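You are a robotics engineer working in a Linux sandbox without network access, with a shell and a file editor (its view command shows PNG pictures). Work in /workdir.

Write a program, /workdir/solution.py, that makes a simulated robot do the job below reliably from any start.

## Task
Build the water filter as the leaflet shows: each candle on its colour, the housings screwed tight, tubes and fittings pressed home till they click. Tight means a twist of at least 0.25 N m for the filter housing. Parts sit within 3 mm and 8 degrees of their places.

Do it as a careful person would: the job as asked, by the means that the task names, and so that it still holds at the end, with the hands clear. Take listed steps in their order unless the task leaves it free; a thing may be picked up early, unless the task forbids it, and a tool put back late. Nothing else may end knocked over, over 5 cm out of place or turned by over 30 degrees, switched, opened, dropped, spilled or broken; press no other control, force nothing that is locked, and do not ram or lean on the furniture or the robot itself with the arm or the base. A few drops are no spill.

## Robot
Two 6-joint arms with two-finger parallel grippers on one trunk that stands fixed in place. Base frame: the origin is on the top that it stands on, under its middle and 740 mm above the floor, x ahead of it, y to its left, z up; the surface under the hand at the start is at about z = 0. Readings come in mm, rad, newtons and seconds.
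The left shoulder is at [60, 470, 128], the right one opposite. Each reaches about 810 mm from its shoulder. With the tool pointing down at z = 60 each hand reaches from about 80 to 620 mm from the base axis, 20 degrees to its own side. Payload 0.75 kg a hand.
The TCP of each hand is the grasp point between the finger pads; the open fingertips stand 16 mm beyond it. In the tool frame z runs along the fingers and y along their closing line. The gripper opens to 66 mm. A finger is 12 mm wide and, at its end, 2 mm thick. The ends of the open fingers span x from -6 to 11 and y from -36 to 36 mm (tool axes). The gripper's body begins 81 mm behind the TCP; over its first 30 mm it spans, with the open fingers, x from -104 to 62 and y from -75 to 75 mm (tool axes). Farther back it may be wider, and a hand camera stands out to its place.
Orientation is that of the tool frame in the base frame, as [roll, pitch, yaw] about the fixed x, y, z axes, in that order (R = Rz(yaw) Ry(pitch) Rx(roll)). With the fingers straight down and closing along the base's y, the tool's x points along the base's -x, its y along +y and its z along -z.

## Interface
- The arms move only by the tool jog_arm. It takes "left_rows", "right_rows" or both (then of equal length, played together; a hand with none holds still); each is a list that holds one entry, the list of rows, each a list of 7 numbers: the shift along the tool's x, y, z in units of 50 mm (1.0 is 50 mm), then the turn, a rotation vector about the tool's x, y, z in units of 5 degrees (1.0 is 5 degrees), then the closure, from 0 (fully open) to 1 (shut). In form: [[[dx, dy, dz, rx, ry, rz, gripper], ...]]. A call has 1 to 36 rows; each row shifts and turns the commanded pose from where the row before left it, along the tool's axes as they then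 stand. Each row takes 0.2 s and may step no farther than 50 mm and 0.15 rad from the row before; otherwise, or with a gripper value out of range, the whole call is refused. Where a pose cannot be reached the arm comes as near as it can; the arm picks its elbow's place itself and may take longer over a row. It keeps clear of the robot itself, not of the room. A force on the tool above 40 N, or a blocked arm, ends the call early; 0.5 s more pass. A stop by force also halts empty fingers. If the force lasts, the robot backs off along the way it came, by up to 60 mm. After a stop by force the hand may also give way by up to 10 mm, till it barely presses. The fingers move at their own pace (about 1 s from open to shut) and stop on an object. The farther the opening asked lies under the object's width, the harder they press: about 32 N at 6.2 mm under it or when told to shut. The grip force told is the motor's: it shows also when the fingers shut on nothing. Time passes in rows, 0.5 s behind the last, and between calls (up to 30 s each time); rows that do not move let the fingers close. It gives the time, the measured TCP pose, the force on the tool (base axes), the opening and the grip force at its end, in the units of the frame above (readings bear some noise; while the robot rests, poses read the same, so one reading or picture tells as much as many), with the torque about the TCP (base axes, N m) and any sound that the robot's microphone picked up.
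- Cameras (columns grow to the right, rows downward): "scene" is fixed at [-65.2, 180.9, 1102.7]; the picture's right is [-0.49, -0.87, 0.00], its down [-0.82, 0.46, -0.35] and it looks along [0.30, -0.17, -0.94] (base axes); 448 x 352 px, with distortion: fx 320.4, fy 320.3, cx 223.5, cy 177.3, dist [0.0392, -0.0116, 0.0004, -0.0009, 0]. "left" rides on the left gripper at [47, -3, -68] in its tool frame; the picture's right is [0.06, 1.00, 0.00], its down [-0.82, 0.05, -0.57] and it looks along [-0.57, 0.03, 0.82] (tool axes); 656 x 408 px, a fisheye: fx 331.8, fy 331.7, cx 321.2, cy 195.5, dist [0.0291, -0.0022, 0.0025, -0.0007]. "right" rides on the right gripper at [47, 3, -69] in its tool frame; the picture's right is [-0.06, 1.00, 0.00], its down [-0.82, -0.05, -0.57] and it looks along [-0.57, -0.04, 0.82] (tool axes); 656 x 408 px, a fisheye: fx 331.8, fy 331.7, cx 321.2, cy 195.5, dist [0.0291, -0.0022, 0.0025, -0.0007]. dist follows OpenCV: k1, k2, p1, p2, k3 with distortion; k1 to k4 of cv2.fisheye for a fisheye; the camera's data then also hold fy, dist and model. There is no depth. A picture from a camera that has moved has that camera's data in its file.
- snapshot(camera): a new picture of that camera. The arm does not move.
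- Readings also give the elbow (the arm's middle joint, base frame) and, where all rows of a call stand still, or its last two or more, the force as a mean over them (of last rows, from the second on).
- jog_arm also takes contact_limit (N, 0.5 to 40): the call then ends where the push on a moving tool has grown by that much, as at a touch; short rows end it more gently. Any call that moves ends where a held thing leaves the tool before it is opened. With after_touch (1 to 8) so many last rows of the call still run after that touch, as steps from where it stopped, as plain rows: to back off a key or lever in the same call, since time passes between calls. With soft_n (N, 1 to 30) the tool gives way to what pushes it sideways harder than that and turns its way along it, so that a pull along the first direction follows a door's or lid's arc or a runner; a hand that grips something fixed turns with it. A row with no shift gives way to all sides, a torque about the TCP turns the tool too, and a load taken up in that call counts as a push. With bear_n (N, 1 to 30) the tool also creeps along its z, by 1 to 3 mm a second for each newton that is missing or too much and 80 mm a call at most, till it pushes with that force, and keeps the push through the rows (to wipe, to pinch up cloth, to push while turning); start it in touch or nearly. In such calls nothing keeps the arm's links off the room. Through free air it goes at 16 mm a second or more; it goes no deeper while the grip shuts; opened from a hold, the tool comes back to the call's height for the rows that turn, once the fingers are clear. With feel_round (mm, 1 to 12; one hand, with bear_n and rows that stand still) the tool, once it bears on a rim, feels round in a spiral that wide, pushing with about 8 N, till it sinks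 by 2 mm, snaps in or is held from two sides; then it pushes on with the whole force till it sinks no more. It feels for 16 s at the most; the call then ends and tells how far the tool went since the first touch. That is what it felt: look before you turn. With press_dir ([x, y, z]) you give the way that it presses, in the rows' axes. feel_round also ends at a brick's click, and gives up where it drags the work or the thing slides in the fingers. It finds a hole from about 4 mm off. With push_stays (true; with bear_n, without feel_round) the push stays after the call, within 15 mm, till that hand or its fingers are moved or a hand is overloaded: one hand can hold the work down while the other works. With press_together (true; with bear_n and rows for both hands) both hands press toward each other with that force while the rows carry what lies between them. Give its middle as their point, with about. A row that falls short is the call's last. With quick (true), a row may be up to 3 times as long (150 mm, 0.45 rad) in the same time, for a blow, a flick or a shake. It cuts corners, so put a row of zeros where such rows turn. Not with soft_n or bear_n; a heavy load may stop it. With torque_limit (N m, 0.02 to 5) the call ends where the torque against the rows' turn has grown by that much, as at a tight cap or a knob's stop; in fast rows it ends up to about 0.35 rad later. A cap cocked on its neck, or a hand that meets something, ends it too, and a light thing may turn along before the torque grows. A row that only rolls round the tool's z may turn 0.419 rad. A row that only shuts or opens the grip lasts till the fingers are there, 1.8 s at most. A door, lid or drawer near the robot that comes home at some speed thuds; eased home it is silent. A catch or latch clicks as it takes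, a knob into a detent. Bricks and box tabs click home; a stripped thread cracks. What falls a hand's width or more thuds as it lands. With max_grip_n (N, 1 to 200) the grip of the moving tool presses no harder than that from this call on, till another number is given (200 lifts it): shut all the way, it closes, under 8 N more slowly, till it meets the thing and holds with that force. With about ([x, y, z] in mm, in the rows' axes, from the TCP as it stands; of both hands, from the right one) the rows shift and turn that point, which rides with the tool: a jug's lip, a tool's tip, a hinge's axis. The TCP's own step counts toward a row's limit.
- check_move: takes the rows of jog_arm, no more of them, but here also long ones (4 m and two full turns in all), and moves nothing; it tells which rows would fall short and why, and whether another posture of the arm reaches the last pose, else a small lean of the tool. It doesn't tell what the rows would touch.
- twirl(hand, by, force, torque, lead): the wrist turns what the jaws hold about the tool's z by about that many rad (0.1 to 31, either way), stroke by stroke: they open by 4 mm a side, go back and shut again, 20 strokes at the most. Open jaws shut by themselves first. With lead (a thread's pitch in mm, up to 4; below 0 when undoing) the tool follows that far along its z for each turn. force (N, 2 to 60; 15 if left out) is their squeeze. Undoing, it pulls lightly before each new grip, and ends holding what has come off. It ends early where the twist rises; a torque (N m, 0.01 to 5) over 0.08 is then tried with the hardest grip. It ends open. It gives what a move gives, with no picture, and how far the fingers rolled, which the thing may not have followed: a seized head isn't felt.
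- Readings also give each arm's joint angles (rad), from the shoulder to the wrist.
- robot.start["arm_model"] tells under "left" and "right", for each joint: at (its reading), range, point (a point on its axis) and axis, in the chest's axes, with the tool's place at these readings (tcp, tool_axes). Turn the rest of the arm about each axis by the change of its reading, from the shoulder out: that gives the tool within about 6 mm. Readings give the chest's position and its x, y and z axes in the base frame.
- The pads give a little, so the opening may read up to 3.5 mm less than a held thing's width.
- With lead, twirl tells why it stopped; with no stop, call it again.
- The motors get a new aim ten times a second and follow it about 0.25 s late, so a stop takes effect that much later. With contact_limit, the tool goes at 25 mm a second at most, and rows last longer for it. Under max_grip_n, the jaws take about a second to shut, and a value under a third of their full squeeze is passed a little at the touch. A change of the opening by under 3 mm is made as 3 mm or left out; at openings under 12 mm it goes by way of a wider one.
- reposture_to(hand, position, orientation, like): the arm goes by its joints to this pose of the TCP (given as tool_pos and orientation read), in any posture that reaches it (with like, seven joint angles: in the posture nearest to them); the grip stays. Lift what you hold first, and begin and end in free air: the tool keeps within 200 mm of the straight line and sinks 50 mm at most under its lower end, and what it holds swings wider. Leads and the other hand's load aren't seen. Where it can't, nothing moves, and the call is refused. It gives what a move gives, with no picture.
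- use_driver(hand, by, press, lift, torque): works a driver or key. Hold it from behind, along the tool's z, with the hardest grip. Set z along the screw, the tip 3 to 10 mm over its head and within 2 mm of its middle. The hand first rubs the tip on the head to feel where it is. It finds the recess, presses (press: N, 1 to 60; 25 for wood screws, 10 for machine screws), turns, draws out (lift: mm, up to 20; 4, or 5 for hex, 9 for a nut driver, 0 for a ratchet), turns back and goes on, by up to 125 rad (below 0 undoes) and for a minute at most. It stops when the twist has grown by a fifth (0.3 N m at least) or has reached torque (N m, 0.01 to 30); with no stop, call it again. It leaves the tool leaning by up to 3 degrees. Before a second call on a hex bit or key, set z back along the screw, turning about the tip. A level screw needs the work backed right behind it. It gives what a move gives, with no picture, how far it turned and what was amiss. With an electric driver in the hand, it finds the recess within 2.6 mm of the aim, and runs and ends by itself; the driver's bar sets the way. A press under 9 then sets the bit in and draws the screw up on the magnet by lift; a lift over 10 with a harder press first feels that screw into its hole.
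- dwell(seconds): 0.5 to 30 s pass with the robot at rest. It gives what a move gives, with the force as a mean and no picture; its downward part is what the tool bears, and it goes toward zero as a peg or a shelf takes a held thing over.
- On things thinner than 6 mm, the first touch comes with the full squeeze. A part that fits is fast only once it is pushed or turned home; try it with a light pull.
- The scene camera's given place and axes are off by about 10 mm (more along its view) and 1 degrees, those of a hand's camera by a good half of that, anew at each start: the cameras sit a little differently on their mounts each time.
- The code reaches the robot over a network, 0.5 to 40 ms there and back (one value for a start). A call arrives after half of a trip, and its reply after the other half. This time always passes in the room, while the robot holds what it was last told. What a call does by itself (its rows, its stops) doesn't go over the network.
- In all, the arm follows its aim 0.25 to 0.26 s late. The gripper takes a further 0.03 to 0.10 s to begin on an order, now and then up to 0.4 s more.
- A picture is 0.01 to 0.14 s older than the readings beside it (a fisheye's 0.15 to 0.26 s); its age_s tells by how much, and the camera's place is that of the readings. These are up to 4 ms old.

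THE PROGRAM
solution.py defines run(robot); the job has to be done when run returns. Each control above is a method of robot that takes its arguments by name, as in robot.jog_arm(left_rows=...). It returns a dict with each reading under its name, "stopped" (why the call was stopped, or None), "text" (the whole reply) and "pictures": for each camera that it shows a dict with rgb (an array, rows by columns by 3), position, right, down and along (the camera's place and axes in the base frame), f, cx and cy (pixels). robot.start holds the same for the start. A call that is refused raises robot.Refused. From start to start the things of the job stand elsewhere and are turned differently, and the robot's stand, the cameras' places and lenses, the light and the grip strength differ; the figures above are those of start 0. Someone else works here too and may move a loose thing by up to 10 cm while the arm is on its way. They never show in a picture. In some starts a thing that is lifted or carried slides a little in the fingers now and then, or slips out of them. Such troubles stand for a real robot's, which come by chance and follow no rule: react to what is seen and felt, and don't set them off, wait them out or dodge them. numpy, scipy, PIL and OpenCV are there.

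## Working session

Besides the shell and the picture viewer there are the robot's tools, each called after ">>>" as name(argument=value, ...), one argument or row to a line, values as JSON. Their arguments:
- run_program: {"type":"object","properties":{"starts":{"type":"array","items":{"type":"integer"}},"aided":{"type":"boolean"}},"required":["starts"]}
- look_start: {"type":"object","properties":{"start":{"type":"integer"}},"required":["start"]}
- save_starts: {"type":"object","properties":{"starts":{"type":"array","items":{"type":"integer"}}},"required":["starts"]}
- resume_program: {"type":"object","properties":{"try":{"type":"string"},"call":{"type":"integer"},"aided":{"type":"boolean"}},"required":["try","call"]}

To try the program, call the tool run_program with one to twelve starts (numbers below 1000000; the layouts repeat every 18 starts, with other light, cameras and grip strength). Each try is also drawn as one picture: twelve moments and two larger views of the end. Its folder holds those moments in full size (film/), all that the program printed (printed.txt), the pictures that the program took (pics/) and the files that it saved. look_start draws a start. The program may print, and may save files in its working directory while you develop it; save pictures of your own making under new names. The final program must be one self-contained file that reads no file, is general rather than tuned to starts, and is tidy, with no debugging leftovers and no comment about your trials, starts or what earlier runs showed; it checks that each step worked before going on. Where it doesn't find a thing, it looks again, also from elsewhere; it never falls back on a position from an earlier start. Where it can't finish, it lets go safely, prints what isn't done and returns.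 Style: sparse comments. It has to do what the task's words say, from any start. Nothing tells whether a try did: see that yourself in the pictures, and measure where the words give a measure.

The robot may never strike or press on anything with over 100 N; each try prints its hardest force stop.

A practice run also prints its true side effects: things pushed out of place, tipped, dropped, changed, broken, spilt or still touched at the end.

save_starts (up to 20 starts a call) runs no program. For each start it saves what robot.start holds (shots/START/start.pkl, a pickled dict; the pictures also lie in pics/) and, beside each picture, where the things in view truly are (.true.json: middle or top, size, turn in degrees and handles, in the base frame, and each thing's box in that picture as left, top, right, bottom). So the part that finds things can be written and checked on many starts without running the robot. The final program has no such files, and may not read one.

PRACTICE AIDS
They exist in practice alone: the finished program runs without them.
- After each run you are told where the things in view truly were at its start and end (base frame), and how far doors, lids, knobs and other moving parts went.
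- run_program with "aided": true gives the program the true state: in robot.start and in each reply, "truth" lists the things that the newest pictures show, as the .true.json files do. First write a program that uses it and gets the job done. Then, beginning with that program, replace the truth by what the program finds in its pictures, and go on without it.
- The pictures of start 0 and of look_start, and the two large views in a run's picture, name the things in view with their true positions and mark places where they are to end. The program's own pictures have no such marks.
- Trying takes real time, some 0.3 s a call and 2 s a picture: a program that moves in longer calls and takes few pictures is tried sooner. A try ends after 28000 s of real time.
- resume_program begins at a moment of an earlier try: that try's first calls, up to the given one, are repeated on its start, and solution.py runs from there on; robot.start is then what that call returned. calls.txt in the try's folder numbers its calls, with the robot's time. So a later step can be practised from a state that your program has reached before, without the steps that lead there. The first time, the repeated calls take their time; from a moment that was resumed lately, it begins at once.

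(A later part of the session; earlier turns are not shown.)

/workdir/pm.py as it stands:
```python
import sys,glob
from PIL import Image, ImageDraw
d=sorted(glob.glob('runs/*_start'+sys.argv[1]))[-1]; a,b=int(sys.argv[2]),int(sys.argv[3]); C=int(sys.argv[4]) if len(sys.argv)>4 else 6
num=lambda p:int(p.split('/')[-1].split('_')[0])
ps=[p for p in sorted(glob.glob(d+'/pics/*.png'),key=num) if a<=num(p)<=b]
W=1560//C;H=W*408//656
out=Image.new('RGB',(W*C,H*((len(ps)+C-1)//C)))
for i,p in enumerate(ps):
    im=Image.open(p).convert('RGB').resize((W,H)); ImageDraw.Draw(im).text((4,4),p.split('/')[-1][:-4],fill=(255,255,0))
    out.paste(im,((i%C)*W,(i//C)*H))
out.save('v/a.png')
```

View /workdir/v/a.png

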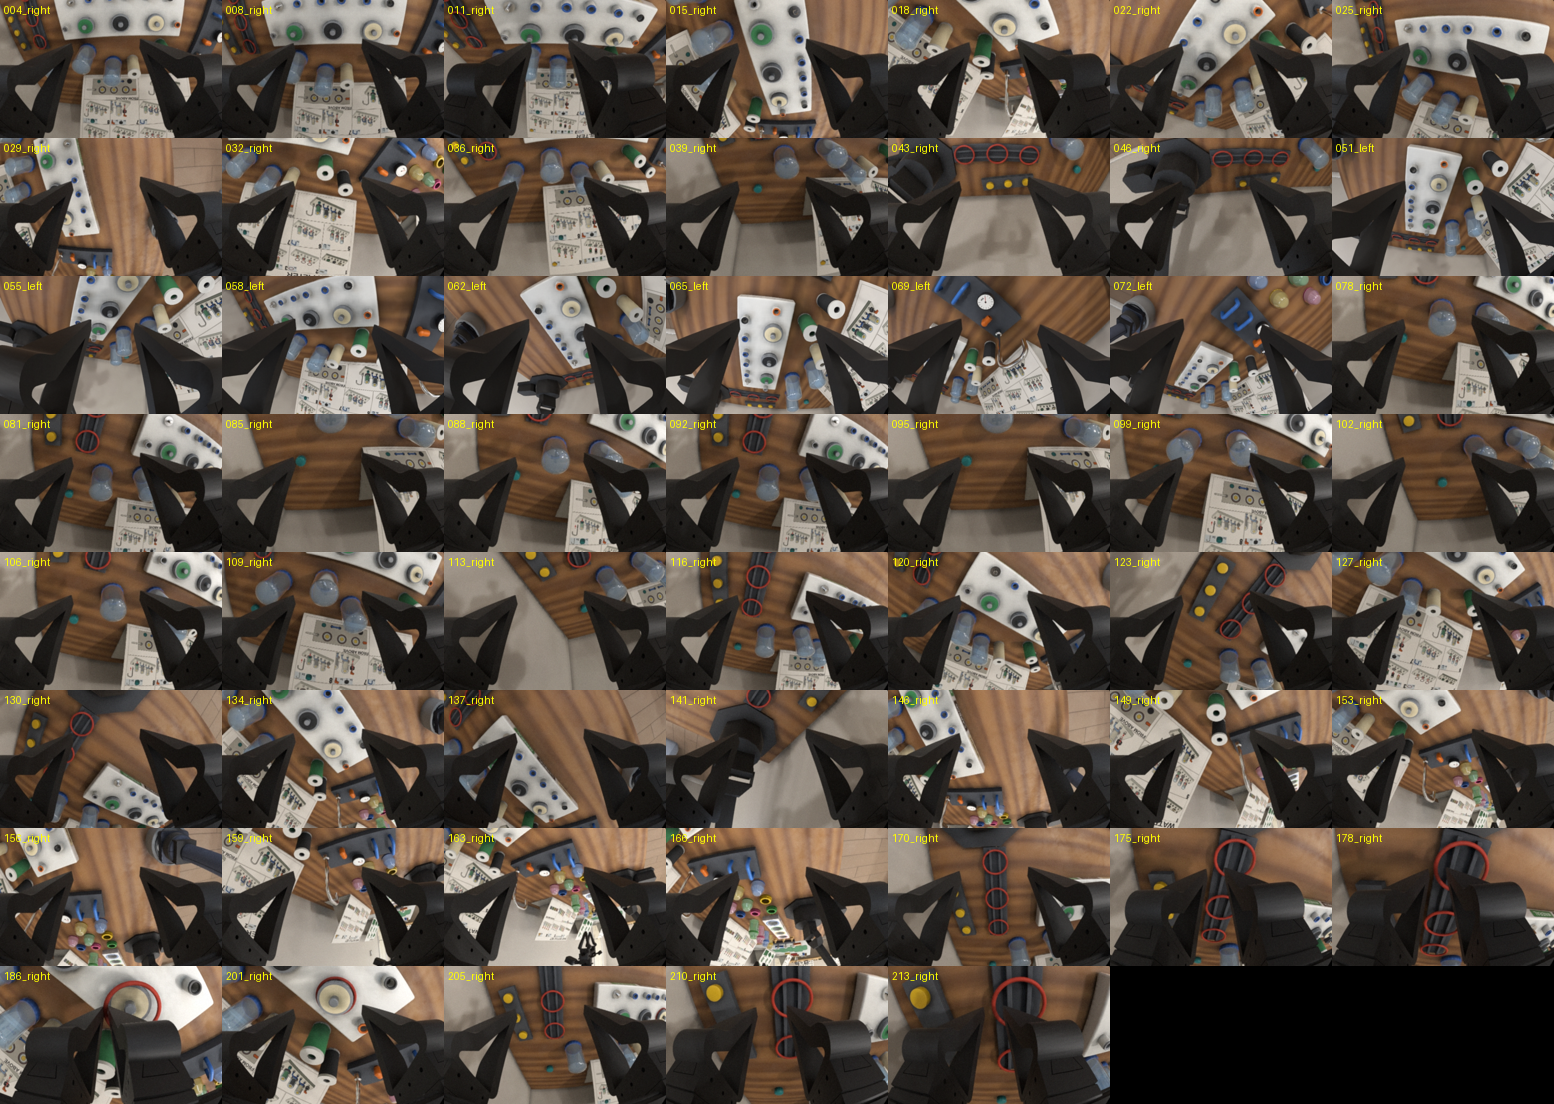

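```bash
cd /workdir && sed -n 1,295p src/e_room.py; cat off.py; cat dev.py
```

```text
# ---------------------------------------------------------------- the work place

def posts_at(T, posts):
    posts = np.array(posts, float)
    feet, tops = apply(T, posts[:, [0, 1, 3]]), apply(T, posts[:, [0, 1, 4]])
    return np.c_[(feet + tops)[:, :2] / 2, posts[:, 2], np.sort([feet[:, 2], tops[:, 2]], 0).T]


def post_gaps(points, posts):
    across = np.hypot(points[:, :1] - posts[:, 0], points[:, 1:2] - posts[:, 1]) - posts[:, 2]
    over = np.maximum(posts[:, 3] - points[:, 2:], points[:, 2:] - posts[:, 4])
    return (np.hypot(across.clip(0), over.clip(0)) + np.maximum(across, over).clip(None, 0)).min(1)


class Part:
    def __init__(self, name):
        self.name, self.sort, self.kind = name, name.split()[-1], KINDS[name]
        self.T = self.hold = self.width = self.source = self.place = None
        self.moved = self.lost = self.fallen = self.fitted = self.done = False
        self.slide, self.model, self.tried = np.eye(4), None, []
        self.relays = self.shoves = self.mishaps = 0

    def posts(self, T=None):
        return posts_at(self.T if T is None else T, self.kind.posts)

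    def points(self, levels=2):
        return np.concatenate([circle([x, y, z], r, 8 if r > 10 else 3, None).points
                               for x, y, r, *ends in self.kind.posts for z in np.linspace(*ends, levels)])

    def middle(self, T):
        return pose(p=apply(T, self.points()).mean(0))

    def lowest(self, T):
        posts = self.posts(T)
        return (posts[:, 3] - posts[:, 2] * np.sin(np.radians(tilt_of(T)))).min()

    def lies(self, T):
        """Notes where the part has come to lie; a round one is given the frame whose y axis is level."""
        if self.sort == 'candle' and tilt_of(T) > 100:
            T = T @ shift(z=75) @ turn('y', 180)
        if self.sort not in FLAT and tilt_of(T) > 8:
            T = upright(T[:3, 3], np.degrees(np.arctan2(T[1, 2], T[0, 2]))) @ turn('y', tilt_of(T))
        self.T, self.lost, self.fallen = T, False, True
        self.model = FALLEN[self.name].model if tilt_of(T) > 20 else None

    def see_turn(self, picture):
        if self.sort == 'gauge' and self.model is None:
            self.T = read_dial(picture, self.T)


def block(xs, ys, zs):
    return np.array(np.meshgrid(*(np.linspace(a, b, int(abs(b - a) / 22) + 2) for a, b in (xs, ys, zs)))).reshape(3, -1).T


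BODY = np.concatenate([block((-20, 20), (-77, 77), (-75, -105)), block((-38, 30), (-17, 17), (-87, -135)),
                       block((45, 62), (-10, 10), (-68, -97)), block((-30, 30), (-30, 30), (-160, -225))[::2],
                       apply(shift(-98, 0, -95) @ turn('y', 27), block((0, 40), (-26, 26), (0, -34)))])


def hand_points(width):
    points = []
    for z in (15, 5, -8, -22, -38, -55, -72):
        back, front = np.interp(z, (-72, -55, 15), (-20, -28, -1.2)), np.interp(z, (-72, -55, -38, 15), (20, 30, 20, 8.7))
        faces = np.interp(z, (-55, 15), (6.5, 0)), np.interp(z, (-55, -38, 15), (28, 25, 2))
        points += [(x, side * (width / 2 + y), z) for x in np.linspace(back, front, 3) for y in faces for side in (-1, 1)]
    return np.r_[points, BODY]


CELL, CLUTTER, ROUND = 4, 22., range(-180, 180, 15)
CELLS = np.stack(np.meshgrid(np.arange(-40, 720, CELL), np.arange(-720, 400, CELL), 0., indexing='ij'), -1)[:, :, 0]


def cells_under(points):
    return tuple(np.clip(np.round((points - CELLS[0, 0])[:, :2] / CELL), 0, np.subtract(CELLS.shape[:2], 1)).astype(int).T)


class Room:
    """What is known of the things on the table."""

    def __init__(self, arms):
        self.parts = [Part(name) for name, kind in KINDS.items() for _ in range(kind.count)]
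        self.fixed = [(0, 0, 55, 0, 100), (0, 0, 28, 0, 600)] + [(*arm.points[0, :2], 60, 0, 150) for arm in arms]
        self.wall = self.leaflet = self.head = None
        self.rack_yaw = self.tray_yaw = 0.
        self.head_lost = False
        self.ground = np.full(CELLS.shape[:2], PLATE)
        for arm in arms:
            arm.elbow_room = partial(self.elbow_room, arm)

    def standing(self, without):
        return [part for part in self.parts if part.T is not None and part.hold is None and not part.lost and part is not without]

    def posts(self, without=None):
        return np.concatenate([self.fixed, posts_at(self.head, HEAD_POSTS), *(part.posts() for part in self.standing(without))])

    def screens(self, without=None):
        """The fitted parts, as posts that hide what lies behind them."""
        return [post + ([0, 0, -2.5, 0, -11] if part.name == 'housing' else [0, 0, 1, 0, 0])
                for part in self.parts if part.fitted and part.name != 'ring' and part is not without for post in part.posts()]

    def assembly(self, eye):
        """The edges of the head and of the housings that are tight on it."""
        housings = [placed(bowl_model, part.place) for part in self.parts if part.done and part.name == 'housing']
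        return head_model(eye) + [edge for model in housings for edge in model(eye)]

    def move_head(self, T):
        T = upright(T[:3, 3] * [1, 1, 0], yaw_of(T))
        for part in self.parts:
            if part.fitted:
                part.T = T @ inv(self.head) @ part.T
        self.head = T

    def gaps(self, points, posts):
        gaps = post_gaps(points, posts)
        if self.wall is not None:
            gaps = np.minimum(gaps, 4 - apply(inv(self.wall), points)[:, 0])
        if self.leaflet is not None:
            x, y, z = apply(inv(self.leaflet[0] @ turn('y', 26)), points).T
            gaps = np.minimum(gaps, np.max([-x, np.abs(y) - self.leaflet[1], z - 295], 0))
        return gaps

    def on_plate(self, points, margin=0.):
        x, y, _ = apply(inv(self.head), points).T
        return (np.abs(x + 25.3) < 65 + margin) & (np.abs(y) < 170 + margin)

    def map_ground(self, pictures, colour='wood'):
        """Notes where the table is bare, or shows only this colour."""
        cells, seen, bare = CELLS.reshape(-1, 3), False, False
        for picture in pictures:
            local = apply(inv(picture.camera), CELLS)
            colours, shown = picture.sample(picture.project(local)), picture.shows(local.reshape(-1, 3)).reshape(self.ground.shape)
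            seen, bare = seen | shown, bare | shown & (np.maximum(tint(colours, 'wood'), tint(colours, colour)) > .3)
        bare = cv2.medianBlur(np.uint8(bare), 5) > 0
        self.ground[seen] = np.where(bare, 0, CLUTTER)[seen]
        self.ground.flat[self.on_plate(cells) | (self.gaps(cells, np.array(self.fixed)) < 0)] = PLATE

    def bare_spots(self):
        """Some spots of bare table, each with the room round it."""
        vacant = post_gaps(CELLS.reshape(-1, 3) + 20 * UP, self.posts()).reshape(self.ground.shape) > 0
        room = CELL * cv2.distanceTransform(np.uint8(vacant & (self.ground == 0)), cv2.DIST_L2, 3)
        room = np.minimum(room, 50 + room / 10) - np.abs(CELLS - np.clip(CELLS, (100, -480, 0), (450, 150, 0))).sum(2)
        for _ in range(7):
            spot = CELLS.reshape(-1, 3)[room.argmax()]
            yield spot, room.max()
            room[np.linalg.norm(CELLS - spot, axis=2) < 80] = -np.inf

    def free_ways(self, part):
        """The level shifts that a fallen part can make without running into anything."""
        points, posts, solid = apply(part.T, part.points(6)), self.posts(part), np.uint8(self.ground > part.lowest(part.T) + 10)
        cv2.fillConvexPoly(solid, cv2.convexHull(np.int32(cells_under(points)[::-1]).T.copy()), 0)
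        depth, distances = CELL * cv2.distanceTransform(solid, cv2.DIST_L2, 3), np.arange(0, 121, 10)
        for heading in ROUND:
            ways = np.outer(distances, turn('z', heading)[:3, 0])
            jams = np.array([max(depth[cells_under(points + way)].max() - 5, -self.gaps(points + way, posts).min(), 0) for way in ways])
            yield from ways[np.maximum.accumulate(jams - distances / 10) < jams[0] + 2][2::2]

    def spare(self, T, hand, posts, low=False):
        """The least room that the hand has at T, less a margin that grows toward the wrist. Low poses go by the mapped ground."""
        points, ground = apply(T, hand), np.where(hand[:, 2] < -45, 35, -np.inf)
        if low:
            ground = self.ground[cells_under(points)] - 3
            ground = np.where(hand[:, 2] < 0, ground, np.where(ground > points[:, 2] + 7, points[:, 2] + .5, -np.inf))
        return (np.minimum(self.gaps(points, posts), points[:, 2] - ground) - np.interp(hand[:, 2], (-90, 15), (8, 1.5))).min()

    def elbow_room(self, arm, q):
        return (self.gaps(arm.bones(q), np.array(self.fixed[:2])) - np.repeat([20, 45], [2, 5])).min()

    def update(self, picture):
        """Takes over the places of the loose parts that a picture shows, and returns these parts."""
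        picture, sightings, seen = picture.behind(self.screens()), [], []
        loose = [part for part in self.parts if not (part.fitted or part.fallen) and part.hold is None and part.kind.mark]
        for name, kind in {part.name: part.kind for part in loose}.items():
            for T in candidates(picture, kind):
                found = refine(picture, kind.model, T, spread((8, 8, 2), (.5, .5, 10)), (6, 3, 2), kind.nudges, .8)
                whole = sum(len(edge.points) for edge in kind.model(apply(inv(found.T), picture.camera[:3, 3])))
                if found.hits > .55 * whole and apart(found.T, picture.camera) < 340:
                    sightings.append((found.hits / whole, name, found.T))
        sightings.sort(key=lambda s: -s[0])
        sightings = [s for k, s in enumerate(sightings)
                     if all(apart(s[2], t[2]) > (44 if s[1] == t[1] == 'tube' else 24) for t in sightings[:k])]
        for limit in (30, 140, np.inf):
            for sighting in list(sightings):
                distances = {part: 150 if part.T is None else apart(part.T, sighting[2]) for part in loose
                             if part.name == sighting[1] and part not in seen}
                part = min(distances, key=distances.get, default=None)
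                if part and distances[part] < min(limit, 151):
                    part.T = sighting[2]
                    seen.append(part)
                    sightings = [s for s in sightings if s is not sighting]
        rings = [part.T for part in seen if part.name == 'ring']
        if len(rings) > 1:
            self.rack_yaw = np.degrees(np.arctan2(*(rings[0] - rings[1])[1::-1, 3]))
        for T in rings:
            T[:] = upright(T[:3, 3], self.rack_yaw)
        self.read_tray(picture, seen)
        return seen

    def confirm(self, picture, part):
        """Whether a part that was let go of is still about where it was left."""
        model = spout_model if part.name == 'spout' else part.kind.model
        nudges = [turn('z', yaw) for yaw in (8, -8, 16, -16, 24, -24)] + around(5)
        found = refine(picture.behind(self.screens(part)), model, part.T, spread((5, 5, 2), (2, 2, 10)), (8, 5, 3, 2), nudges, .6)
        log(' confirm', picture.n, dg(inv(part.T) @ found.T), found.hits, found.tried)
        if found.hits > max(.55 * found.tried, 25):
            part.T = found.T
            return True
        return False

    def blinds(self, part):
        """All that is known to stand about, as posts that may hide a part."""
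        others = [other.posts() + [0, 0, 1.5, 0, 0] for other in self.standing(part)]
        return np.concatenate([self.fixed, posts_at(self.head, PLATE_POSTS), *others])

    def may_lie(self, part, spot):
        ours = spot[1] < 230 or part.sort in IN_TRAY
        return ours and self.gaps(spot[None], np.array(self.fixed))[0] > -10

    def spout_candidates(self, picture):
        """Poses in which the spout, flat or propped up, covers those thin bright streaks that nothing known explains."""
        colours, seen, spots = picture.behind(np.add(self.screens(), [0, 0, 7, 0, 0])).plan_view(PLATE, 270)
        spots, eye, middle, guesses = spots.reshape(-1, 3), picture.camera[:3, 3], shift(0, -20, -80), []
        ground = eye + (spots - eye) * eye[2] / (eye[2] - PLATE)
        plain = (self.on_plate(spots, 9) == self.on_plate(spots, -9)) & (self.gaps(ground, np.array(self.fixed)) > 10)
        streaks = (cv2.morphologyEx(colours.min(2), cv2.MORPH_TOPHAT, np.ones((6, 6))) > .1) & (colours.min(2) > .33)
        streaks = (cv2.dilate(np.float32(streaks), np.ones((3, 3))) - .45) * (seen & plain.reshape(seen.shape))
        for level, yaw, face in product((6, 28, 50), range(0, 360, 4), (90, -90)):
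            T, shape, scale = turn('z', yaw) @ turn('y', face), np.zeros((121, 121)), np.clip((eye[2] - level) / (eye[2] - PLATE), .8, 2)
            shape[tuple(np.round(apply(T @ middle, SPOUT)[:, 1::-1] / 2 / scale + 60).astype(int).T)] = 1
            score = cv2.filter2D(streaks, -1, shape / shape.sum(), borderType=cv2.BORDER_CONSTANT)
            guesses.append((score.max(), pose(p=eye + scale * (spots[score.argmax()] - eye)) @ T))
        poses = [T for score, T in sorted(guesses, key=lambda guess: -guess[0])[:40] if score > .3]
        poses = [T for k, T in enumerate(poses) if all(np.abs(apply((T - U) @ middle, SPOUT)).max() > 25 for U in poses[:k])]
        return [T @ turn('y', tilt) @ turn('z', roll) @ middle for T in poses[:3] for tilt, roll in ((0, 0), *product((15, -15), repeat=2))]

    def sight_fallen(self, picture, part):
        """The likely poses of a fallen part in a picture, the best one first."""
        fallen, picture = FALLEN[part.name], picture.behind(self.blinds(part))
        guesses = self.spout_candidates(picture) if part.sort == 'spout' else [
            T for kind in (part.kind, *fallen.backs) for T in candidates(picture, kind)[:2]]
        guesses = [T for T in [part.T, *guesses] if T is not None and self.may_lie(part, T[:3, 3])]
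        blobs = sorted((blob for blob in picture.blobs(fallen.colour, 60, PLATE) if len(blob) < 15000), key=len, reverse=True)
        for tilt in fallen.tilts:
            height = -part.lowest(turn('y', tilt) @ shift(z=-fallen.middle))
            spots = [(picture.on_level(blob.mean(0), ground + height), ground) for blob in blobs for ground in (0, PLATE)]
            spots = [spot for spot, ground in spots if self.on_plate(spot, ground - 10) == (ground > 0) and self.may_lie(part, spot)]
            guesses += fallen_candidates(picture, fallen, tilt, [spot for spot in spots if apart(pose(p=spot), picture.camera) < 300][:6])
        fits = [refine(picture, fallen.model, T, spread(10, 12), (8, 5, 3, 2)) for T in guesses]
        others = [other.middle(other.T) for other in self.standing(part) if other.name == part.name]
        fits = [found for found in fits if merit(found) > 12 and all(apart(part.middle(found.T), other) > 16 for other in others)]
        return sorted(fits, key=merit, reverse=True)

    def at_rest(self, part, T):
        """The pose nearest to T in which a part lies still on the table or on the head."""
        axis, rests = (T[:3, 0], (0, 180)) if part.sort in FLAT else (T[:3, 2], FALLEN[part.name].rests)
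        middle, change = part.middle(T), min(np.radians(rests) - np.arccos(axis[2].clip(-1, 1)), key=abs)
        T = middle @ pose(rot(change * unit(np.cross(UP, axis)))) @ inv(middle) @ T
        return shift(z=PLATE * self.on_plate(middle[:3, 3]) - part.lowest(T)) @ T

    def pin_down(self, pictures, part):
        """The pose of a fallen part that agrees best with several pictures; one in which it lies still counts for more."""
        model, guesses, probes, fits = FALLEN[part.name].model, [], [(0, 0, 0), (0, 0, 25), (0, 25 * (part.sort in FLAT), 0)], []
        for found in sorted((found for picture in pictures for found in self.sight_fallen(picture, part)), key=merit, reverse=True):
            if all(np.abs(apply(found.T, probes) - apply(T, probes)).max() > 6 for T in guesses):
                guesses.append(found.T)
        pictures = [picture.behind(self.blinds(part)) for picture in pictures]

        def fitted(T, sigma):
            local = inv(part.middle(T)) @ T
            views = [(picture, picture.camera, placed(model, local)) for picture in pictures]
            T = fit(views, part.middle(T), sigma, (14, 8, 5, 4)).T
            return Fit(T @ local, *np.sum([fit([view], T, spread(1, .01), (5, 3, 2))[1:] for view in views], 0))

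        for T in guesses[:20]:
            free = fitted(T, spread(10, 15))
            still = fitted(self.at_rest(part, free.T), spread((8, 8, .3), (.05, .05, 15)))
            fits += [(merit(free) + 6 * min(part.lowest(free.T) + 2, 0), free), (merit(still) + .2 * still.hits, still)]
        return max(fits, key=lambda scored: scored[0])[1]

    def read_tray(self, picture, seen):
        """The gauge and the elbow tell how their tray is turned, and where in it the spout stands."""
        gauge, elbow, spout = (next(part for part in self.parts if part.name == name) for name in ('gauge', 'elbow', 'spout'))
        if gauge in seen and elbow in seen and abs(apart(gauge.T, elbow.T) - 60.4) < 6:
            self.tray_yaw = np.degrees(np.arctan2(*(elbow.T - gauge.T)[1::-1, 3])) + 53.4
        elif elbow in seen and abs(yaw_of(turn('z', -self.tray_yaw) @ elbow.T)) > 7:
            self.tray_yaw = yaw_of(elbow.T)
        if gauge in seen:
            gauge.see_turn(picture)
        for part, offset in ((elbow, (51, -.8)), (gauge, (87, -49.3))):
            if part in seen and not spout.moved:
                spout.T = upright(part.T[:3, 3] * [1, 1, 0], self.tray_yaw) @ shift(*offset) @ spout.kind.rest


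def apart(A, B):
from sol import *
import pickle,glob
from mont import mont
np.set_printoptions(precision=2, suppress=True, linewidth=200)
def load(f): return pickle.load(open(f,'rb'))
def dg(T):
    x = to_vec(T); return np.r_[x[:3], np.degrees(x[3:])]
_C={}
def cast(run,side):
    if (run,side) not in _C:
        ds=[d for d in map(load,sorted(glob.glob(f'/workdir/runs/{run}/p00[0-5]*.pkl'))) if d['side']==side][1:6]
        _C[run,side]=np.median([Picture(d['data'],0,0,0).cast for d in ds],0) if ds else None
    return _C[run,side]
def P(run,n):
    d=load(glob.glob(f'/workdir/runs/{run}*/p{n:04d}.pkl')[0]); p=Picture(d['data'],d['tool'],d['mount'],d['width'],cast(run,d['side'])); p.q=d['q']; p.truth=d['truth']; p.side=d['side']; p.n=n; p.mask_fingers(); return p
def show(p,items=(),scale=1,crop=None,reach=2):
    im=cv2.resize(np.ascontiguousarray(p.data['rgb'][...,::-1]),None,fx=scale,fy=scale,interpolation=cv2.INTER_CUBIC)
    def dots(uv,col):
        for q in (np.asarray(uv).reshape(-1,2)+.5)*scale-.5:
            if 0<=q[0]<im.shape[1]-1 and 0<=q[1]<im.shape[0]-1: im[int(q[1]):int(q[1])+2,int(q[0]):int(q[0])+2]=col
    for T,model in items:
        Tc=inv(p.camera)@T
        if not callable(model): dots(p.project(apply(Tc,model)),(255,0,255)); continue
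        for e in model(inv(Tc)[:3,3]):
            dots(p.project(apply(Tc,e.points)),(0,0,255)); dots(p.trace(Tc,e,reach)[1],(0,255,0))
    if crop is not None:
        c,h=crop; c=np.asarray(c,float)
        if len(c)==3: c=p.project(apply(inv(p.camera),c))
        im=cv2.getRectSubPix(im,(int(2*h*scale),int(2*h*scale)),tuple(float(round(v*scale))+.5 for v in c))
    cv2.putText(im,str(p.n),(3,14),0,.5,(0,255,255),1)
    return im
def rect(p,T,ax,ay,rx,ry,s=2,step=20):
    X,Y=np.meshgrid(np.arange(rx[0],rx[1],1/s),np.arange(ry[0],ry[1],1/s))
    Q=X[...,None]*np.array(ax,float)+Y[...,None]*np.array(ay,float)
    uv=p.project(apply(inv(p.camera)@T,Q)).astype(np.float32)
    im=cv2.remap(np.ascontiguousarray(p.data['rgb'][...,::-1]),uv,None,cv2.INTER_CUBIC)
    ov=im.copy()
    for x in np.arange(np.ceil(rx[0]/step)*step,rx[1],step):
        u=int((x-rx[0])*s); cv2.line(ov,(u,0),(u,9999),(0,255,0),1); cv2.putText(im,'%d'%x,(u+1,10),0,.33,(0,0,255),1)
    for y in np.arange(np.ceil(ry[0]/step)*step,ry[1],step):
        v=int((y-ry[0])*s); cv2.line(ov,(0,v),(9999,v),(0,255,0),1); cv2.putText(im,'%d'%y,(1,v-1),0,.33,(0,0,255),1)
    return cv2.addWeighted(im,.8,ov,.2,0)
def job(f):
    n,arms,room,parts=load(glob.glob(f)[0]); J=Job.__new__(Job)
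    for side in arms:
        a=Arm.__new__(Arm); vars(a).update(arms[side]); a.q=a.zero; a.width=66; setattr(J,side,a)
    J.room=Room([J.right,J.left]); vars(J.room).update(room)
    for p,d in zip(J.room.parts,parts): vars(p).update(d); p.name=p.name.replace('lost ',''); p.kind=KINDS[p.name]
    J.loads={J.right:None,J.left:None}; J.busy=J.right; J.robot=type('R',(),dict(n=0,t=0))
    return J
if __name__=='__main__':
    import sys
    mont([show(P(sys.argv[1],int(n))) for n in sys.argv[3:]],int(sys.argv[2]),'/workdir/v/a.png')
def J_at(run,n):
    fs=[f for f in sorted(glob.glob(f'/workdir/runs/{run}/s[0-9]*.pkl')) if int(f[-8:-4])<=n]; return job(fs[-1])


CALLS=[]
import sys, pickle, traceback, time
np.set_printoptions(precision=2, suppress=True, linewidth=200)
_log = open('log.txt', 'w')
def log(*a, **k):
    print(*a, file=_log, **k); _log.flush()
def dg(T):
    x = to_vec(T); return np.r_[x[:3], np.degrees(x[3:])]
class Spy:
    def __init__(s, robot, n=0):
        s._r = robot; s.n = n; s.start = robot.start; s.Refused = robot.Refused; s.truth = None; s.t = 0
    def __getattr__(s, name):
        f = getattr(s._r, name)
        def call(**kw):
            r = f(**kw); s.n += 1; s.truth = r.get('truth') or s.truth; s.t = r.get('t', s.t)
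            if name=='jog_arm': CALLS.append((s.n,sys._getframe(2).f_code.co_name,sys._getframe(3).f_code.co_name,kw,{k:v for k,v in r.items() if k=='t' or k=='stopped' or k.startswith(list(kw)[0][:4])}))
            extra = [l for l in r['text'].split('\n') if not l.startswith(('left', 'right', 'chest', 't:', 'taken', 'stops so far', 'stopped in', 'hardest press'))]
            if extra or r.get('stopped'): log('   #%d t=%.0f' % (s.n, s.t), name, (r.get('stopped') or '').split('; the comm')[0], extra)
            return r
        return call
_look = Arm.look
PICS = []
def _dlook(self, *a, **k):
    p = _look(self, *a, **k)
    n = self.robot.n
    pickle.dump(dict(data=p.data, tool=p.tool, mount=p.mount, width=p.width, q=p.q, side=self.side, truth=self.robot.truth), open('p%04d.pkl' % n, 'wb'))
    p.n = n
    return p
Arm.look = _dlook
STATE = None
def save_state(J):
    arms = {a.side: {k: getattr(a, k) for k in ('offsets', 'base', 'slack', 'mount', 'closure', 'axes', 'points', 'zero', 'limits', 'home', 'side', 'cast')} for a in (J.right, J.left)}
    room = {k: v for k, v in vars(J.room).items() if k != 'parts'}
    parts = [{k: v for k, v in vars(p).items() if k not in ('kind', 'model')} for p in J.room.parts]
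    pickle.dump((J.robot.n, arms, room, parts), open('s%04d.pkl' % J.robot.n, 'wb')); log('STATE', J.robot.n); pickle.dump(CALLS,open('calls.pkl','wb'))
def checkpoint(J):
    J.right.jog(J.right.still(1)); save_state(J)
def begin(robot):
    if STATE is None:
        J = Job(Spy(robot)); J.prepare(); checkpoint(J); return J
    import base64
    n, arms, room, parts = pickle.loads(base64.b64decode(STATE)); robot = Spy(robot, n)
    init = Arm.__init__
    def restore(a, robot, side):
        a.robot = robot; a.heard = ''; vars(a).update(arms[side]); a.read(robot.start)
    Arm.__init__ = restore; J = Job(robot); Arm.__init__ = init
    vars(J.room).update(room)
    for p, d in zip(J.room.parts, parts): vars(p).update(d); p.kind = KINDS[p.name]
    J.loads[J.right] = next((p for p in J.room.parts if p.hold is not None), None); J.busy = J.left if J.left.tool[1, 3] < 350 else J.right
    return J
TN={'cream candle':'sediment','black candle':'carbon','green candle':'mineral'}
def nt(J,name,T):
    name=getattr(name,'name',name); name=TN.get(name,name)
    ts=[t for t in J.robot.truth or [] if name in t['name']]
    if ts:
        t=min(ts,key=lambda t:np.linalg.norm(np.array(t['centre'][:2])-T[:2,3])); return 'TRUE %s z%s tilt %s yaw %s'%(t['centre'][:2],t['foot_top_z'],t['tilt'],t['yaw'])
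    return ''
def noway(room,arm,goal,part):
    pickle.dump((arm.side,arm.q,arm.width,goal,part and (part.name,part.hold),room.posts(part)),open('w%04d.pkl'%arm.robot.n,'wb')); return arm.robot.n
```

```bash
cd /workdir && cat src/b_kit.py; python3 pm.py 171 560 900 7
```

```text
# ---------------------------------------------------------------- the kit

DOWN = pose(np.diag([-1., 1., -1.]))
PLATE, DISC, COLLET = 30., 44., 47.8
NEAR_ROW, LEAFLET, NEEDLE = -66.9, 425., 135.
IN_TRAY, FLAT, TALL = ('tube', 'gauge', 'elbow', 'spout'), ('tube', 'elbow', 'spout'), ('candle', 'housing')
BOSSES = {'cream': 90., 'black': 0., 'green': -90.}
COLLETS = [(NEAR_ROW, y, 'blue') for y in (70, 20, -20, -70)] + [(NEAR_ROW, 120, 'black'), (0, 147.9, 'orange')]
HEAD_POSTS = ([(0, y, 23.5, PLATE, DISC) for y in BOSSES.values()] + [(0, y, 6, DISC, 56) for y in BOSSES.values()] +
              [(x, y, 8, PLATE, COLLET) for x, y, _ in COLLETS] + [(0, -147.9, 8, PLATE, COLLET), (NEAR_ROW, -120, 3, PLATE, 46)])
PLATE_POSTS = [(x, y, 24, -9, PLATE - 3) for x in (-68, -25, 18) for y in np.linspace(-148, 148, 11)]


def plate_sides(z, colour):
    x0, x1, y = -89.9, 39.33, 169.7
    sides = [([x0, -y + 6, z], [x0, y - 6, z], [-1, 0, 0], 60), ([x1, -y + 6, z], [x1, y - 6, z], [1, 0, 0], 60),
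             ([x0 + 6, y, z], [x1 - 6, y, z], [0, 1, 0], 30), ([x0 + 6, -y, z], [x1 - 6, -y, z], [0, -1, 0], 30)]
    return [line(*side, colour, 'wood') for side in sides]


def head_model(eye):
    edges = [circle([0, y, DISC], 19.9, 48, colour, 'grey') for colour, y in BOSSES.items()]
    for x, y, colour in COLLETS:
        edges.append(far(circle([x, y, COLLET], 7.88, 28, colour, 'grey'), eye, .1))
        edges.append(near(circle([x, y, 45.5], 7.93, 28, colour, 'grey'), eye, .1))
    edges.append(far(circle([0, -147.9, COLLET], 5.2, 30, 'grey', 'dark', hole=True), eye, .1))
    return edges + [far(side, eye, 0) for side in plate_sides(28.17, 'white')] + [near(side, eye) for side in plate_sides(6.5, 'grey')]


def ring_model(eye):
    return flanks(circle([0, 0, 2], 26.2, 60, None).points, 2, eye, 'red')


def candle_model(colour):
    return lambda eye: [far(circle([0, 0, 75], 19.1, 60, 'white'), eye, 0), near(circle([0, 0, 70.2], 18.8, 60, None, colour), eye, .1),
                        circle([0, 0, 75], 6.3, 30, 'white', hole=True), *flanks(post(10, 66, 16), 18.5, eye, colour),
                        near(circle([0, 0, 5], 18.5, 60, colour), eye, .08)]


DOME = lathe((27.15, 18), (27.15, 88.3), (25.2, 92.7), (18.3, 96.8), (12.8, 99.2))
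BUNG_CAP = lathe((12, 8.9), (12, 16), (11.6, 17))
KNOB = np.r_[lathe((14, 1), (14, 15.5), n=10), lathe((11, 19))]
BARREL = shift(z=33.3) @ turn('x', -90)
ELBOW = [lathe((8.3, 20.9), (8.3, 33)), lathe(*bend(0, 33.8, 8.6, -30, 80, 10)[:, 1:], n=40),
         apply(BARREL, lathe((7.8, 0), (7.8, 18.6), (7, 22)))]
STEM = lathe((4.6, -1), (4.6, 22))
COLLAR = lathe((8.15, 18), (8.15, 33.6), (4.5, 36.9))
HOOK = np.r_[bend(26, 135, 26, 180, 90, 12), bend(38.5, 135, 26, 90, 0, 12), post(132, 125, 3, y=64.5)]
SPOUT = np.r_[post(0, 130, 27), HOOK]


def tube_path(foot):
    return np.r_[[[0, 25, foot]], bend(14.6, 38.4, 10.4, 0, 90, 5), bend(-14.6, 38.4, 10.4, 90, 180, 5), [[0, -25, foot]]]


def bowl_model(eye):
    glass = outline([DOME], eye, 2, None)
    return [keep(glass, glass.points[:, 2] > 19), far(circle([0, 0, 14.15], 27.6, 90, 'blue', hole=True), eye, -.15)]


def housing_model(eye):
    return [near(circle([0, 0, 0], 28.2, 90, 'blue'), eye, .02), *bowl_model(eye)]


def knob_model(eye):
    """The knob's glossy side mirrors the ground, so only its top rim can be trusted."""
    edge = outline([KNOB], eye, .7, 'petrol')
    return [keep(edge, edge.points[:, 2] > 12)]


def gauge_model(eye):
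    return [circle([0, 0, 42], 18.3, 90, 'white', 'dark'), near(circle([0, 0, 26.7], 20, 60, None), eye, .05)]


def mouth_model(eye):
    return [circle([0, 0, 22.4], 4.7, 24, None, hole=True)] if unit(eye - 22.4 * UP)[2] > .3 else []


def elbow_model(*solids):
    return lambda eye: [outline(solids, eye, .9, 'amber'), *placed(mouth_model, BARREL)(eye)]


def shoulder_model(eye):
    """The spout is a mirror: what faces upward stands out best, which is the shoulder of its collar and its hook."""
    edge, toward = outline([COLLAR[60:]], eye, .7, 'grey'), unit(eye * [1, 1, 0])
    beside = np.abs(edge.points @ np.cross(UP, toward)) > 5.3
    return [keep(edge, beside | (edge.points @ toward > 0)), near(circle([0, 0, 36.9], 4.5, 30, None), eye, .2)]


def spout_model(eye):
    return shoulder_model(eye) + flanks(HOOK, 4, eye, None)


def spout_foot_model(eye):
    edge = outline([COLLAR, lathe((3.55, -1.9), (4.45, -1), (4.5, 60))], eye, 1., None)
    return shoulder_model(eye) + [keep(edge, edge.points[:, 2] < 32.6)]


def disc(outer, inner=0.):
    return lambda x, y: np.maximum(np.hypot(x, y) - outer, inner - np.hypot(x, y) if inner else -outer)


def bar(y0, y1, radius):
    return lambda x, y: np.hypot(x, y - np.clip(y, y0, y1)) - radius


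def cloud(points, radius):
    return [(x, y, radius, z - radius, z + radius) for x, y, z in points]


# A part's frame lies at the middle of its foot. model: its edges as it stands; whole: those with its stem free. rest: its pose
# where it is kept. mark: the material, the height and the shape of its top; yaws: the turns of that shape that differ; nudges:
# other poses that show much the same top. posts: upright cylinders (x, y, radius, bottom, top) that it fills.
Kind = namedtuple('Kind', 'count model rest mark posts yaws nudges whole', defaults=([0], [], None))
KINDS = {
    'ring': Kind(3, ring_model, shift(z=16), ('red', 2, disc(28.5, 23.8)), [(0, 0, 28, 0, 4)]),
    **{colour + ' candle': Kind(1, candle_model(colour), shift(), ('white', 75, disc(18.5, 5.9)), [(0, 0, 18.5, 0, 75)])
       for colour in BOSSES},
    'bung': Kind(3, body('ochre', 1.1, BUNG_CAP), shift(z=5), ('yellow', 14, disc(12.5)), [(0, 0, 5.5, 0, 9), (0, 0, 12, 9, 17)]),
    'housing': Kind(3, housing_model, shift(), ('glass', 88, disc(27)), [(0, 0, 28, 0, 100)]),
    'tube': Kind(2, body('blue', 1.3, *pipe(tube_path(17.5), 4.75)), shift(z=5), ('blue', 49, bar(-24, 24, 5)),
                 [(0, y, 5, 0 if abs(y) > 20 else 44, 53) for y in np.linspace(-25, 25, 7)], range(-90, 90, 15),
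                 [shift(y=8), shift(y=-8)], body('blue', 1., *pipe(tube_path(0), 4.75))),
    'gauge': Kind(1, gauge_model, shift(z=5), ('white', 42, disc(18.3)), [(0, 0, 5, 0, 27), (0, 0, 20, 27, 42)]),
    'elbow': Kind(1, elbow_model(*ELBOW), shift(z=4.5) @ turn('x', -4), ('orange', 33, bar(0, 15, 8)),
                  [(0, 0, 5, 0, 21), (0, 0, 8, 21, 41), (0, 15, 8, 25, 41)], range(-180, 180, 30),
                  [shift(y=7) @ turn('z', yaw) @ shift(y=-7) for yaw in (180, 35, -35, 145, -145, 70, -70, 110, -110)],
                  elbow_model(*ELBOW, STEM)),
    'knob': Kind(1, knob_model, shift(), ('teal', 12, disc(14)), [(0, 0, 13.5, 0, 19)], [0], [turn('z', 12), turn('z', 24)]),
    'spout': Kind(1, shoulder_model, shift(z=5) @ turn('x', -2), None,
                  [(0, 0, 8.5, 0, 35), (0, 0, 5, 35, 135), *cloud(HOOK[::2], 5.5)], whole=spout_foot_model),
}


def with_underside(model, radius):
    return lambda eye: model(eye) + [circle([0, 0, 0], radius, 20, None)] * bool(unit(eye)[2] < -.25)


def lying_candle_model(colour):
    def model(eye):
        ends = outline([lathe((19, 0), (19, 75))], eye, 2, None)
        return [keep(ends, np.abs(ends.points[:, 2] - 37.5) > 34), *flanks(post(8, 67, 26), 18.5, eye, colour),
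                seam(18.8, 4.8, -1, eye, colour), seam(18.8, 70.2, 1, eye, colour)]
    return model


def lying_housing_model(eye):
    edge = outline([DOME, lathe((28.2, 0), (28.2, 14))], eye, 2, None)
    return [keep(edge, edge.points[:, 2] > 19), keep(edge._replace(inner='blue'), edge.points[:, 2] < 13), seam(28, 14.2, 1, eye, 'blue')]


def lying_gauge_model(eye):
    return [outline([lathe((20, 26.7), (20, 42))], eye, 2.5, None)] + gauge_model(eye)[:int(unit(eye - 42 * UP)[2] > .1)]


def lying_spout_model(eye):
    return [outline([COLLAR, STEM], eye, 2.5, 'grey'), *flanks(SPOUT[8:], 3.5, eye, 'grey')]


# How a part looks after a fall. colour, middle: its most telling patch and how far up it that lies; tilts: those to look for;
# rests: those at which it lies still on level ground; backs: how it looks from above when it is upside down.
Fallen = namedtuple('Fallen', 'model colour middle tilts rests backs', defaults=[()])
FALLEN = {
    'ring': Fallen(ring_model, 'red', 2, (0, 22, 42), (0,)),
    **{colour + ' candle': Fallen(lying_candle_model(colour), colour, 37.5, (0, 65, 90), (0, 180, 90)) for colour in BOSSES},
    'bung': Fallen(with_underside(body('ochre', 1.1, BUNG_CAP, lathe((5.8, 0), (5.8, 9))), 5.8), 'yellow', 11,
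                   (0, 49, 90, 180), (0, 49, 90, 180)),
    'housing': Fallen(lying_housing_model, 'blue', 7, (0, 70, 90, 110), (0, 90)),
    'tube': Fallen(body('blue', 2., *pipe(tube_path(0), 4.75)), 'blue', 33, (0, 60, 90, 120), (90,)),
    'gauge': Fallen(with_underside(lying_gauge_model, 4.2), 'white', 42, (0, 58, 90), (58, 90, 180),
                    [KINDS['gauge']._replace(rest=shift(z=42 + ground) @ DOWN, mark=('black', 29, disc(20))) for ground in (0, PLATE)]),
    'elbow': Fallen(body('orange', 1.3, *ELBOW, STEM), 'orange', 27, (0, 90, -90), (90,)),
    'knob': Fallen(with_underside(body('petrol', 1., KNOB), 3), 'teal', 9.5, (0, 90, 180), (0, 90, 180)),
    'spout': Fallen(lying_spout_model, 'wood', 90, (), (90,)),
}


def merit(found):
    return found.hits - .7 * (found.tried - found.hits)


def fallen_candidates(picture, fallen, tilt, spots):
    """Poses about these spots in which the outline of a fallen part best encloses its colours."""
    steps, matches, guesses = np.array(list(product(range(-24, 25, 3), repeat=2))), {}, []
    for spot, yaw in product(spots, range(0, 360, 15)):
        T, score = upright(spot, yaw) @ turn('y', tilt) @ shift(z=-fallen.middle), np.zeros(len(steps))
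        seen = inv(picture.camera) @ T
        for edge, side in product(fallen.model(inv(seen)[:3, 3]), (1, -1)):
            if edge.inner not in matches:
                matches[edge.inner] = cv2.GaussianBlur(np.float32(tint(picture.img, edge.inner)), (0, 0), 1.5)
            edge = keep(edge, picture.shows(apply(seen, edge.points)))
            u, v = (picture.project(apply(seen, edge.points - 2 * side * edge.outward)).round().astype(int)[:, None] + steps).T
            score += side * matches[edge.inner].take(v * picture.free.shape[1] + u, mode='clip').sum(1)
        pixel = picture.project(apply(inv(picture.camera), spot)) + steps[score.argmax()]
        guesses.append((score.max(), pose(p=picture.on_level(pixel, spot[2]) - spot) @ T))
    return [T for _, T in sorted(guesses, key=lambda guess: -guess[0])[:6]]


def candidates(picture, kind):
    """Poses at which the picture shows the top of such a part."""
    colour, height, shape = kind.mark
    colours, seen, spots = picture.plan_view(apply(kind.rest, height * UP)[2])
    match = (tint(colours, colour) * seen).astype(np.float32)
    x, y = np.meshgrid(*[np.arange(-34., 35, 2)] * 2)
    scores = []
    for yaw in np.radians(kind.yaws):
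        gap = shape(x * np.cos(yaw) + y * np.sin(yaw), y * np.cos(yaw) - x * np.sin(yaw))
        inside, beside = gap < 0, (gap > 1) & (gap < 6)
        beside = beside / np.maximum(np.hypot(x, y), 3) ** 2
        scores.append(cv2.filter2D(match, -1, inside / inside.sum() - beside / beside.sum()))
    best, which, found = np.max(scores, 0), np.argmax(scores, 0), []
    while best.max() > .38 and len(found) < 7:
        peak = np.unravel_index(best.argmax(), best.shape)
        found.append(upright(spots[peak], kind.yaws[which[peak]]) @ pose(kind.rest[:3, :3]) @ shift(z=-height))
        best[np.linalg.norm(spots - spots[peak], axis=-1) < 30] = 0
    return found


def refine(picture, model, T, sigma, reaches=(10, 6, 3, 2), nudges=(), enough=.7):
    return best_fit([(picture, picture.camera, model)], T, sigma, reaches, nudges, enough)


def read_dial(picture, T):
    """The gauge's pose, turned about its stem as its red needle shows."""
    seen = inv(picture.camera) @ refine(picture, gauge_model, T, spread(2, .01), (6, 3, 2)).T
    spokes = lathe(*product(range(4, 13), [42]), n=360).reshape(-1, 360, 3)
    red, green, _ = picture.sample(picture.project(apply(seen, spokes))).mean(0).T
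    return T @ turn('z', np.argmax(red / (green + .01)) - NEEDLE)


def find_border(pictures, heading, beyond, longest):
    """The nearest straight end of the wooden top toward a heading: a frame with x across it, and its seen length."""
    way, points = turn('z', heading)[:3, 0], []
    for picture in pictures:
        colours, seen, spots = picture.plan_view(0.)
        wood, pale = (seen & (tint(colours, name) > .4) for name in ('wood', 'grey'))
        step = -np.round(way[1::-1]).astype(int)
        ends = wood & ~np.roll(wood, step, (0, 1)) & np.roll(pale, 8 * step, (0, 1)) & (spots @ way > beyond)
        points.append(spots[ends])
    points, lines = np.concatenate(points), []
    for yaw in heading + np.arange(-25, 25.1, 1):
        x, y, _ = apply(turn('z', -yaw), points).T
        for level in np.unique(np.round(x / 4) * 4):
            along = np.unique(np.round(y[np.abs(x - level) < 4] / 4)) * 4
            if len(along) > 35:
                along = max((along[(along >= first) & (along < first + longest)] for first in along), key=len)
                lines.append((len(along) - .15 * level / np.cos(np.radians(yaw - heading)), yaw, level, along[1], along[-2]))
    if not lines:
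        return None, 0
    _, yaw, level, first, last = max(lines)
    return turn('z', yaw) @ shift(level, (first + last) / 2), last - first
```

View /workdir/v/a.png

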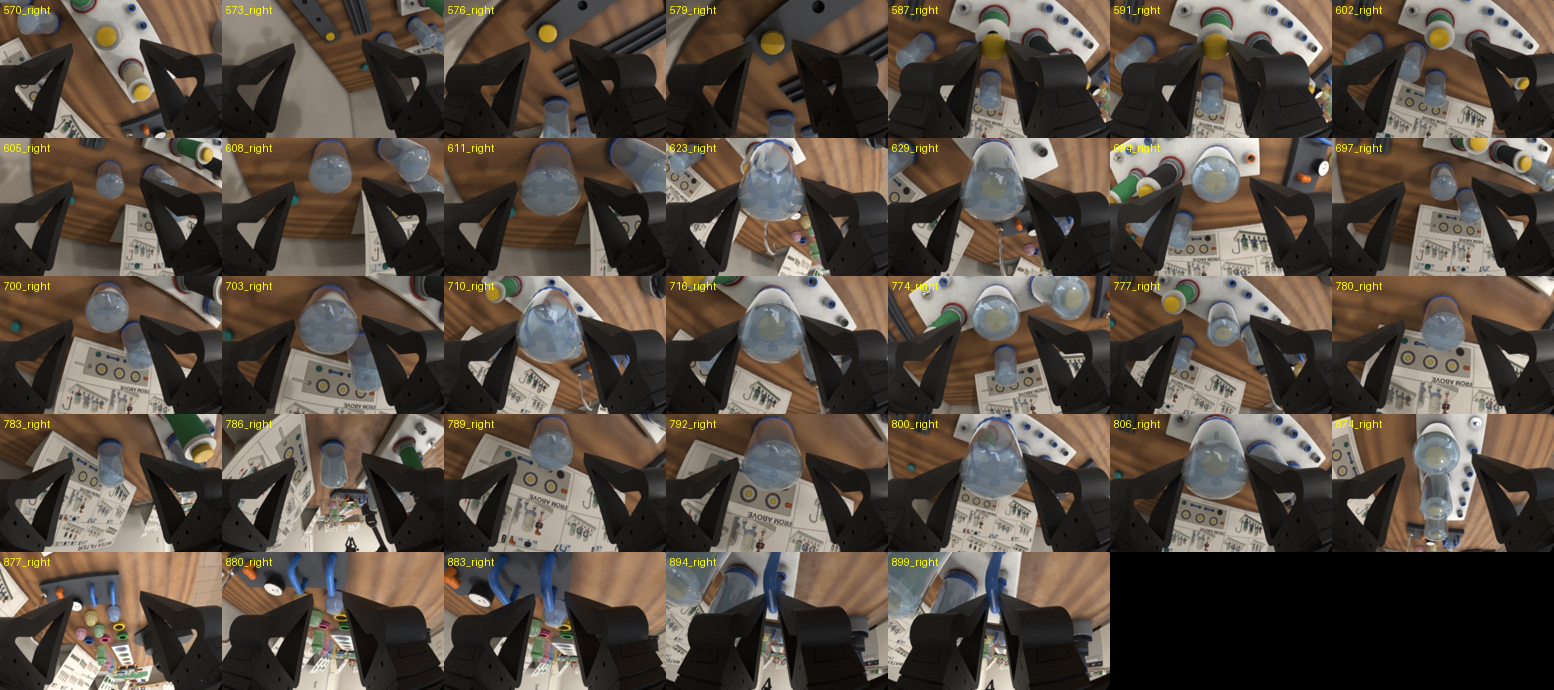

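```bash
cd /workdir && grep -n "glass" -B22 -A22 src/a_vision.py | sed -n 1,150p; grep -n "class Picture" -A45 src/a_vision.py; cat runs/041_start171/pics/036_right.json
```

```text
91-    if name is None:
92-        return np.ones(colours.shape[:-1], np.float32)
93-    flat = np.maximum(colours, 1e-3).astype(np.float32).reshape(-1, 1, 3)
94-    h, s, v = np.moveaxis(cv2.cvtColor(flat, cv2.COLOR_RGB2HSV).reshape(colours.shape), -1, 0)
95-    hue, sat, val = TINTS[name]
96-    fit = 1. if hue is None else ramp(np.abs((h - hue[0] + 180) % 360 - 180), hue[1] + hue[2], hue[1])
97-    for x, edges in ((s, sat), (v, val)):
98-        for none, full in edges:
99-            fit = fit * ramp(x, none, full)
100-    return fit
101-
102-
103-TINTS = {
104-    'blue': ((218, 18, 8), [(.25, .5)], [(.12, .2)]),
105-    'green': ((135, 25, 8), [(.2, .4)], [(.08, .15)]),
106-    'teal': ((180, 16, 8), [(.25, .45)], [(.08, .15)]),
107-    'petrol': ((180, 22, 10), [(.15, .3)], [(.04, .08)]),
108-    'cream': ((42, 10, 8), [(.08, .17), (.48, .38)], [(.35, .5)]),
109-    'yellow': ((45, 8, 5), [(.55, .7)], [(.25, .4)]),
110-    'ochre': ((45, 9, 5), [(.3, .45)], [(.05, .1)]),
111-    'orange': ((20, 7, 4), [(.62, .74)], [(.15, .28)]),
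112-    'amber': ((20, 11, 5), [(.4, .6)], [(.12, .22)]),
113:    'glass': ((215, 25, 15), [(.02, .1), (.55, .45)], [(.3, .42)]),
114-    'red': ((2, 10, 8), [(.35, .55)], [(.2, .32)]),
115-    'wood': ((27, 8, 8), [(.25, .4)], [(.12, .2)]),
116-    'black': (None, [(.4, .25)], [(.42, .3)]),
117-    'dark': (None, [], [(.4, .28)]),
118-    'grey': (None, [(.25, .14)], [(.3, .42)]),
119-    'white': (None, [(.2, .1)], [(.45, .65)]),
120-}
121-
122-Edge = namedtuple('Edge', 'points tangents outward inner outer')
123-Fit = namedtuple('Fit', 'T hits tried')
124-
125-
126-def line(a, b, outward, n, inner, outer=None):
127-    a, b = np.array(a, float), np.array(b, float)
128-    points = a + np.linspace(0, 1, n)[:, None] * (b - a)
129-    return Edge(points, np.tile(unit(b - a), (n, 1)), np.tile(np.array(outward, float), (n, 1)), inner, outer)
130-
131-
132-def circle(centre, radius, n, inner, outer=None, hole=False):
133-    a = np.arange(n) * 2 * np.pi / n
134-    out = np.c_[np.cos(a), np.sin(a), 0 * a]
135-    return Edge(centre + radius * out, np.cross(UP, out), -out if hole else out, inner, outer)
256:class Picture:
257-    """A hand camera's picture, with the camera's place in the room and in the tool."""
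258-
259-    def __init__(self, data, tool, mount, width, cast=None):
260-        self.data, self.tool, self.mount, self.width = data, tool, mount, width
261-        rgb = data['rgb'].astype(np.float32)
262-        smooth = cv2.GaussianBlur(rgb, (0, 0), 1.5)
263-        low = smooth.min(2)
264-        white = np.median(smooth[low >= np.percentile(low, 96)], 0)
265-        self.cast = np.clip(white / white[1], [.86, 1, .84], [1.16, 1, 1.1]) if cast is None else cast
266-        self.img = cv2.GaussianBlur(rgb / np.float32(self.cast * np.clip(white[1], 165, 240)), (0, 0), .7)
267-        self.free = np.ones(low.shape, np.uint8)
268-        self.free[:4], self.free[-4:], self.free[:, :4], self.free[:, -4:] = 0, 0, 0, 0
269-        self.screens = []
270-
271-    @property
272-    def camera(self):
273-        return self.tool @ self.mount
274-
275-    def behind(self, posts):
276-        """The same picture, without what these posts hide."""
277-        picture = copy(self)
278-        picture.screens = posts
279-        return picture
280-
281-    def mask_fingers(self):
282-        for s in (-1, 1):
283-            y = self.width / 2
284-            corners = np.array([(9.5, y - 1, 15.3), (-1.8, y - 1, 15.3), (-34, y + 8, -75), (-34, y + 90, -75), (30, y + 60, -68),
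285-                                (24, y + 45, -38), (19, y + 21, -24), (9.5, y + 2.3, 15.3)]) * [1, s, 1]
286-            outline = np.concatenate([np.linspace(a, b, 12) for a, b in zip(corners, np.roll(corners, -1, 0))])
287-            cv2.fillPoly(self.free, [self.project(apply(inv(self.mount), outline)).round().astype(np.int32)], 0)
288-
289-    def project(self, P):
290-        d = self.data
291-        r = np.hypot(P[..., 0], P[..., 1]) + 1e-9
292-        angle = np.arctan2(r, P[..., 2])
293-        k = angle * np.polyval([*d['dist'][::-1], 1], np.minimum(angle, 1.6) ** 2) / r
294-        return np.stack([d['f'] * P[..., 0] * k + d['cx'], d['fy'] * P[..., 1] * k + d['cy']], -1)
295-
296-    def on_level(self, uv, z):
297-        """Where the sight lines through these pixels meet the level z."""
298-        d = self.data
299-        xy = (np.asarray(uv, float) - [d['cx'], d['cy']]) / [d['f'], d['fy']]
300-        angle = bent = np.linalg.norm(xy, axis=-1, keepdims=True) + 1e-9
301-        for _ in range(6):
{"position": [278.4, -266.1, 284.8], "right": [0.0781, 0.9897, 0.1199], "down": [0.6653, -0.1413, 0.733], "along": [0.7425, 0.0225, -0.6695], "f": 331.8, "cx": 321.2, "cy": 195.5, "fy": 331.7, "dist": [0.0291, -0.0022, 0.0025, -0.0007], "model": "fisheye", "age_s": 0.247}
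```

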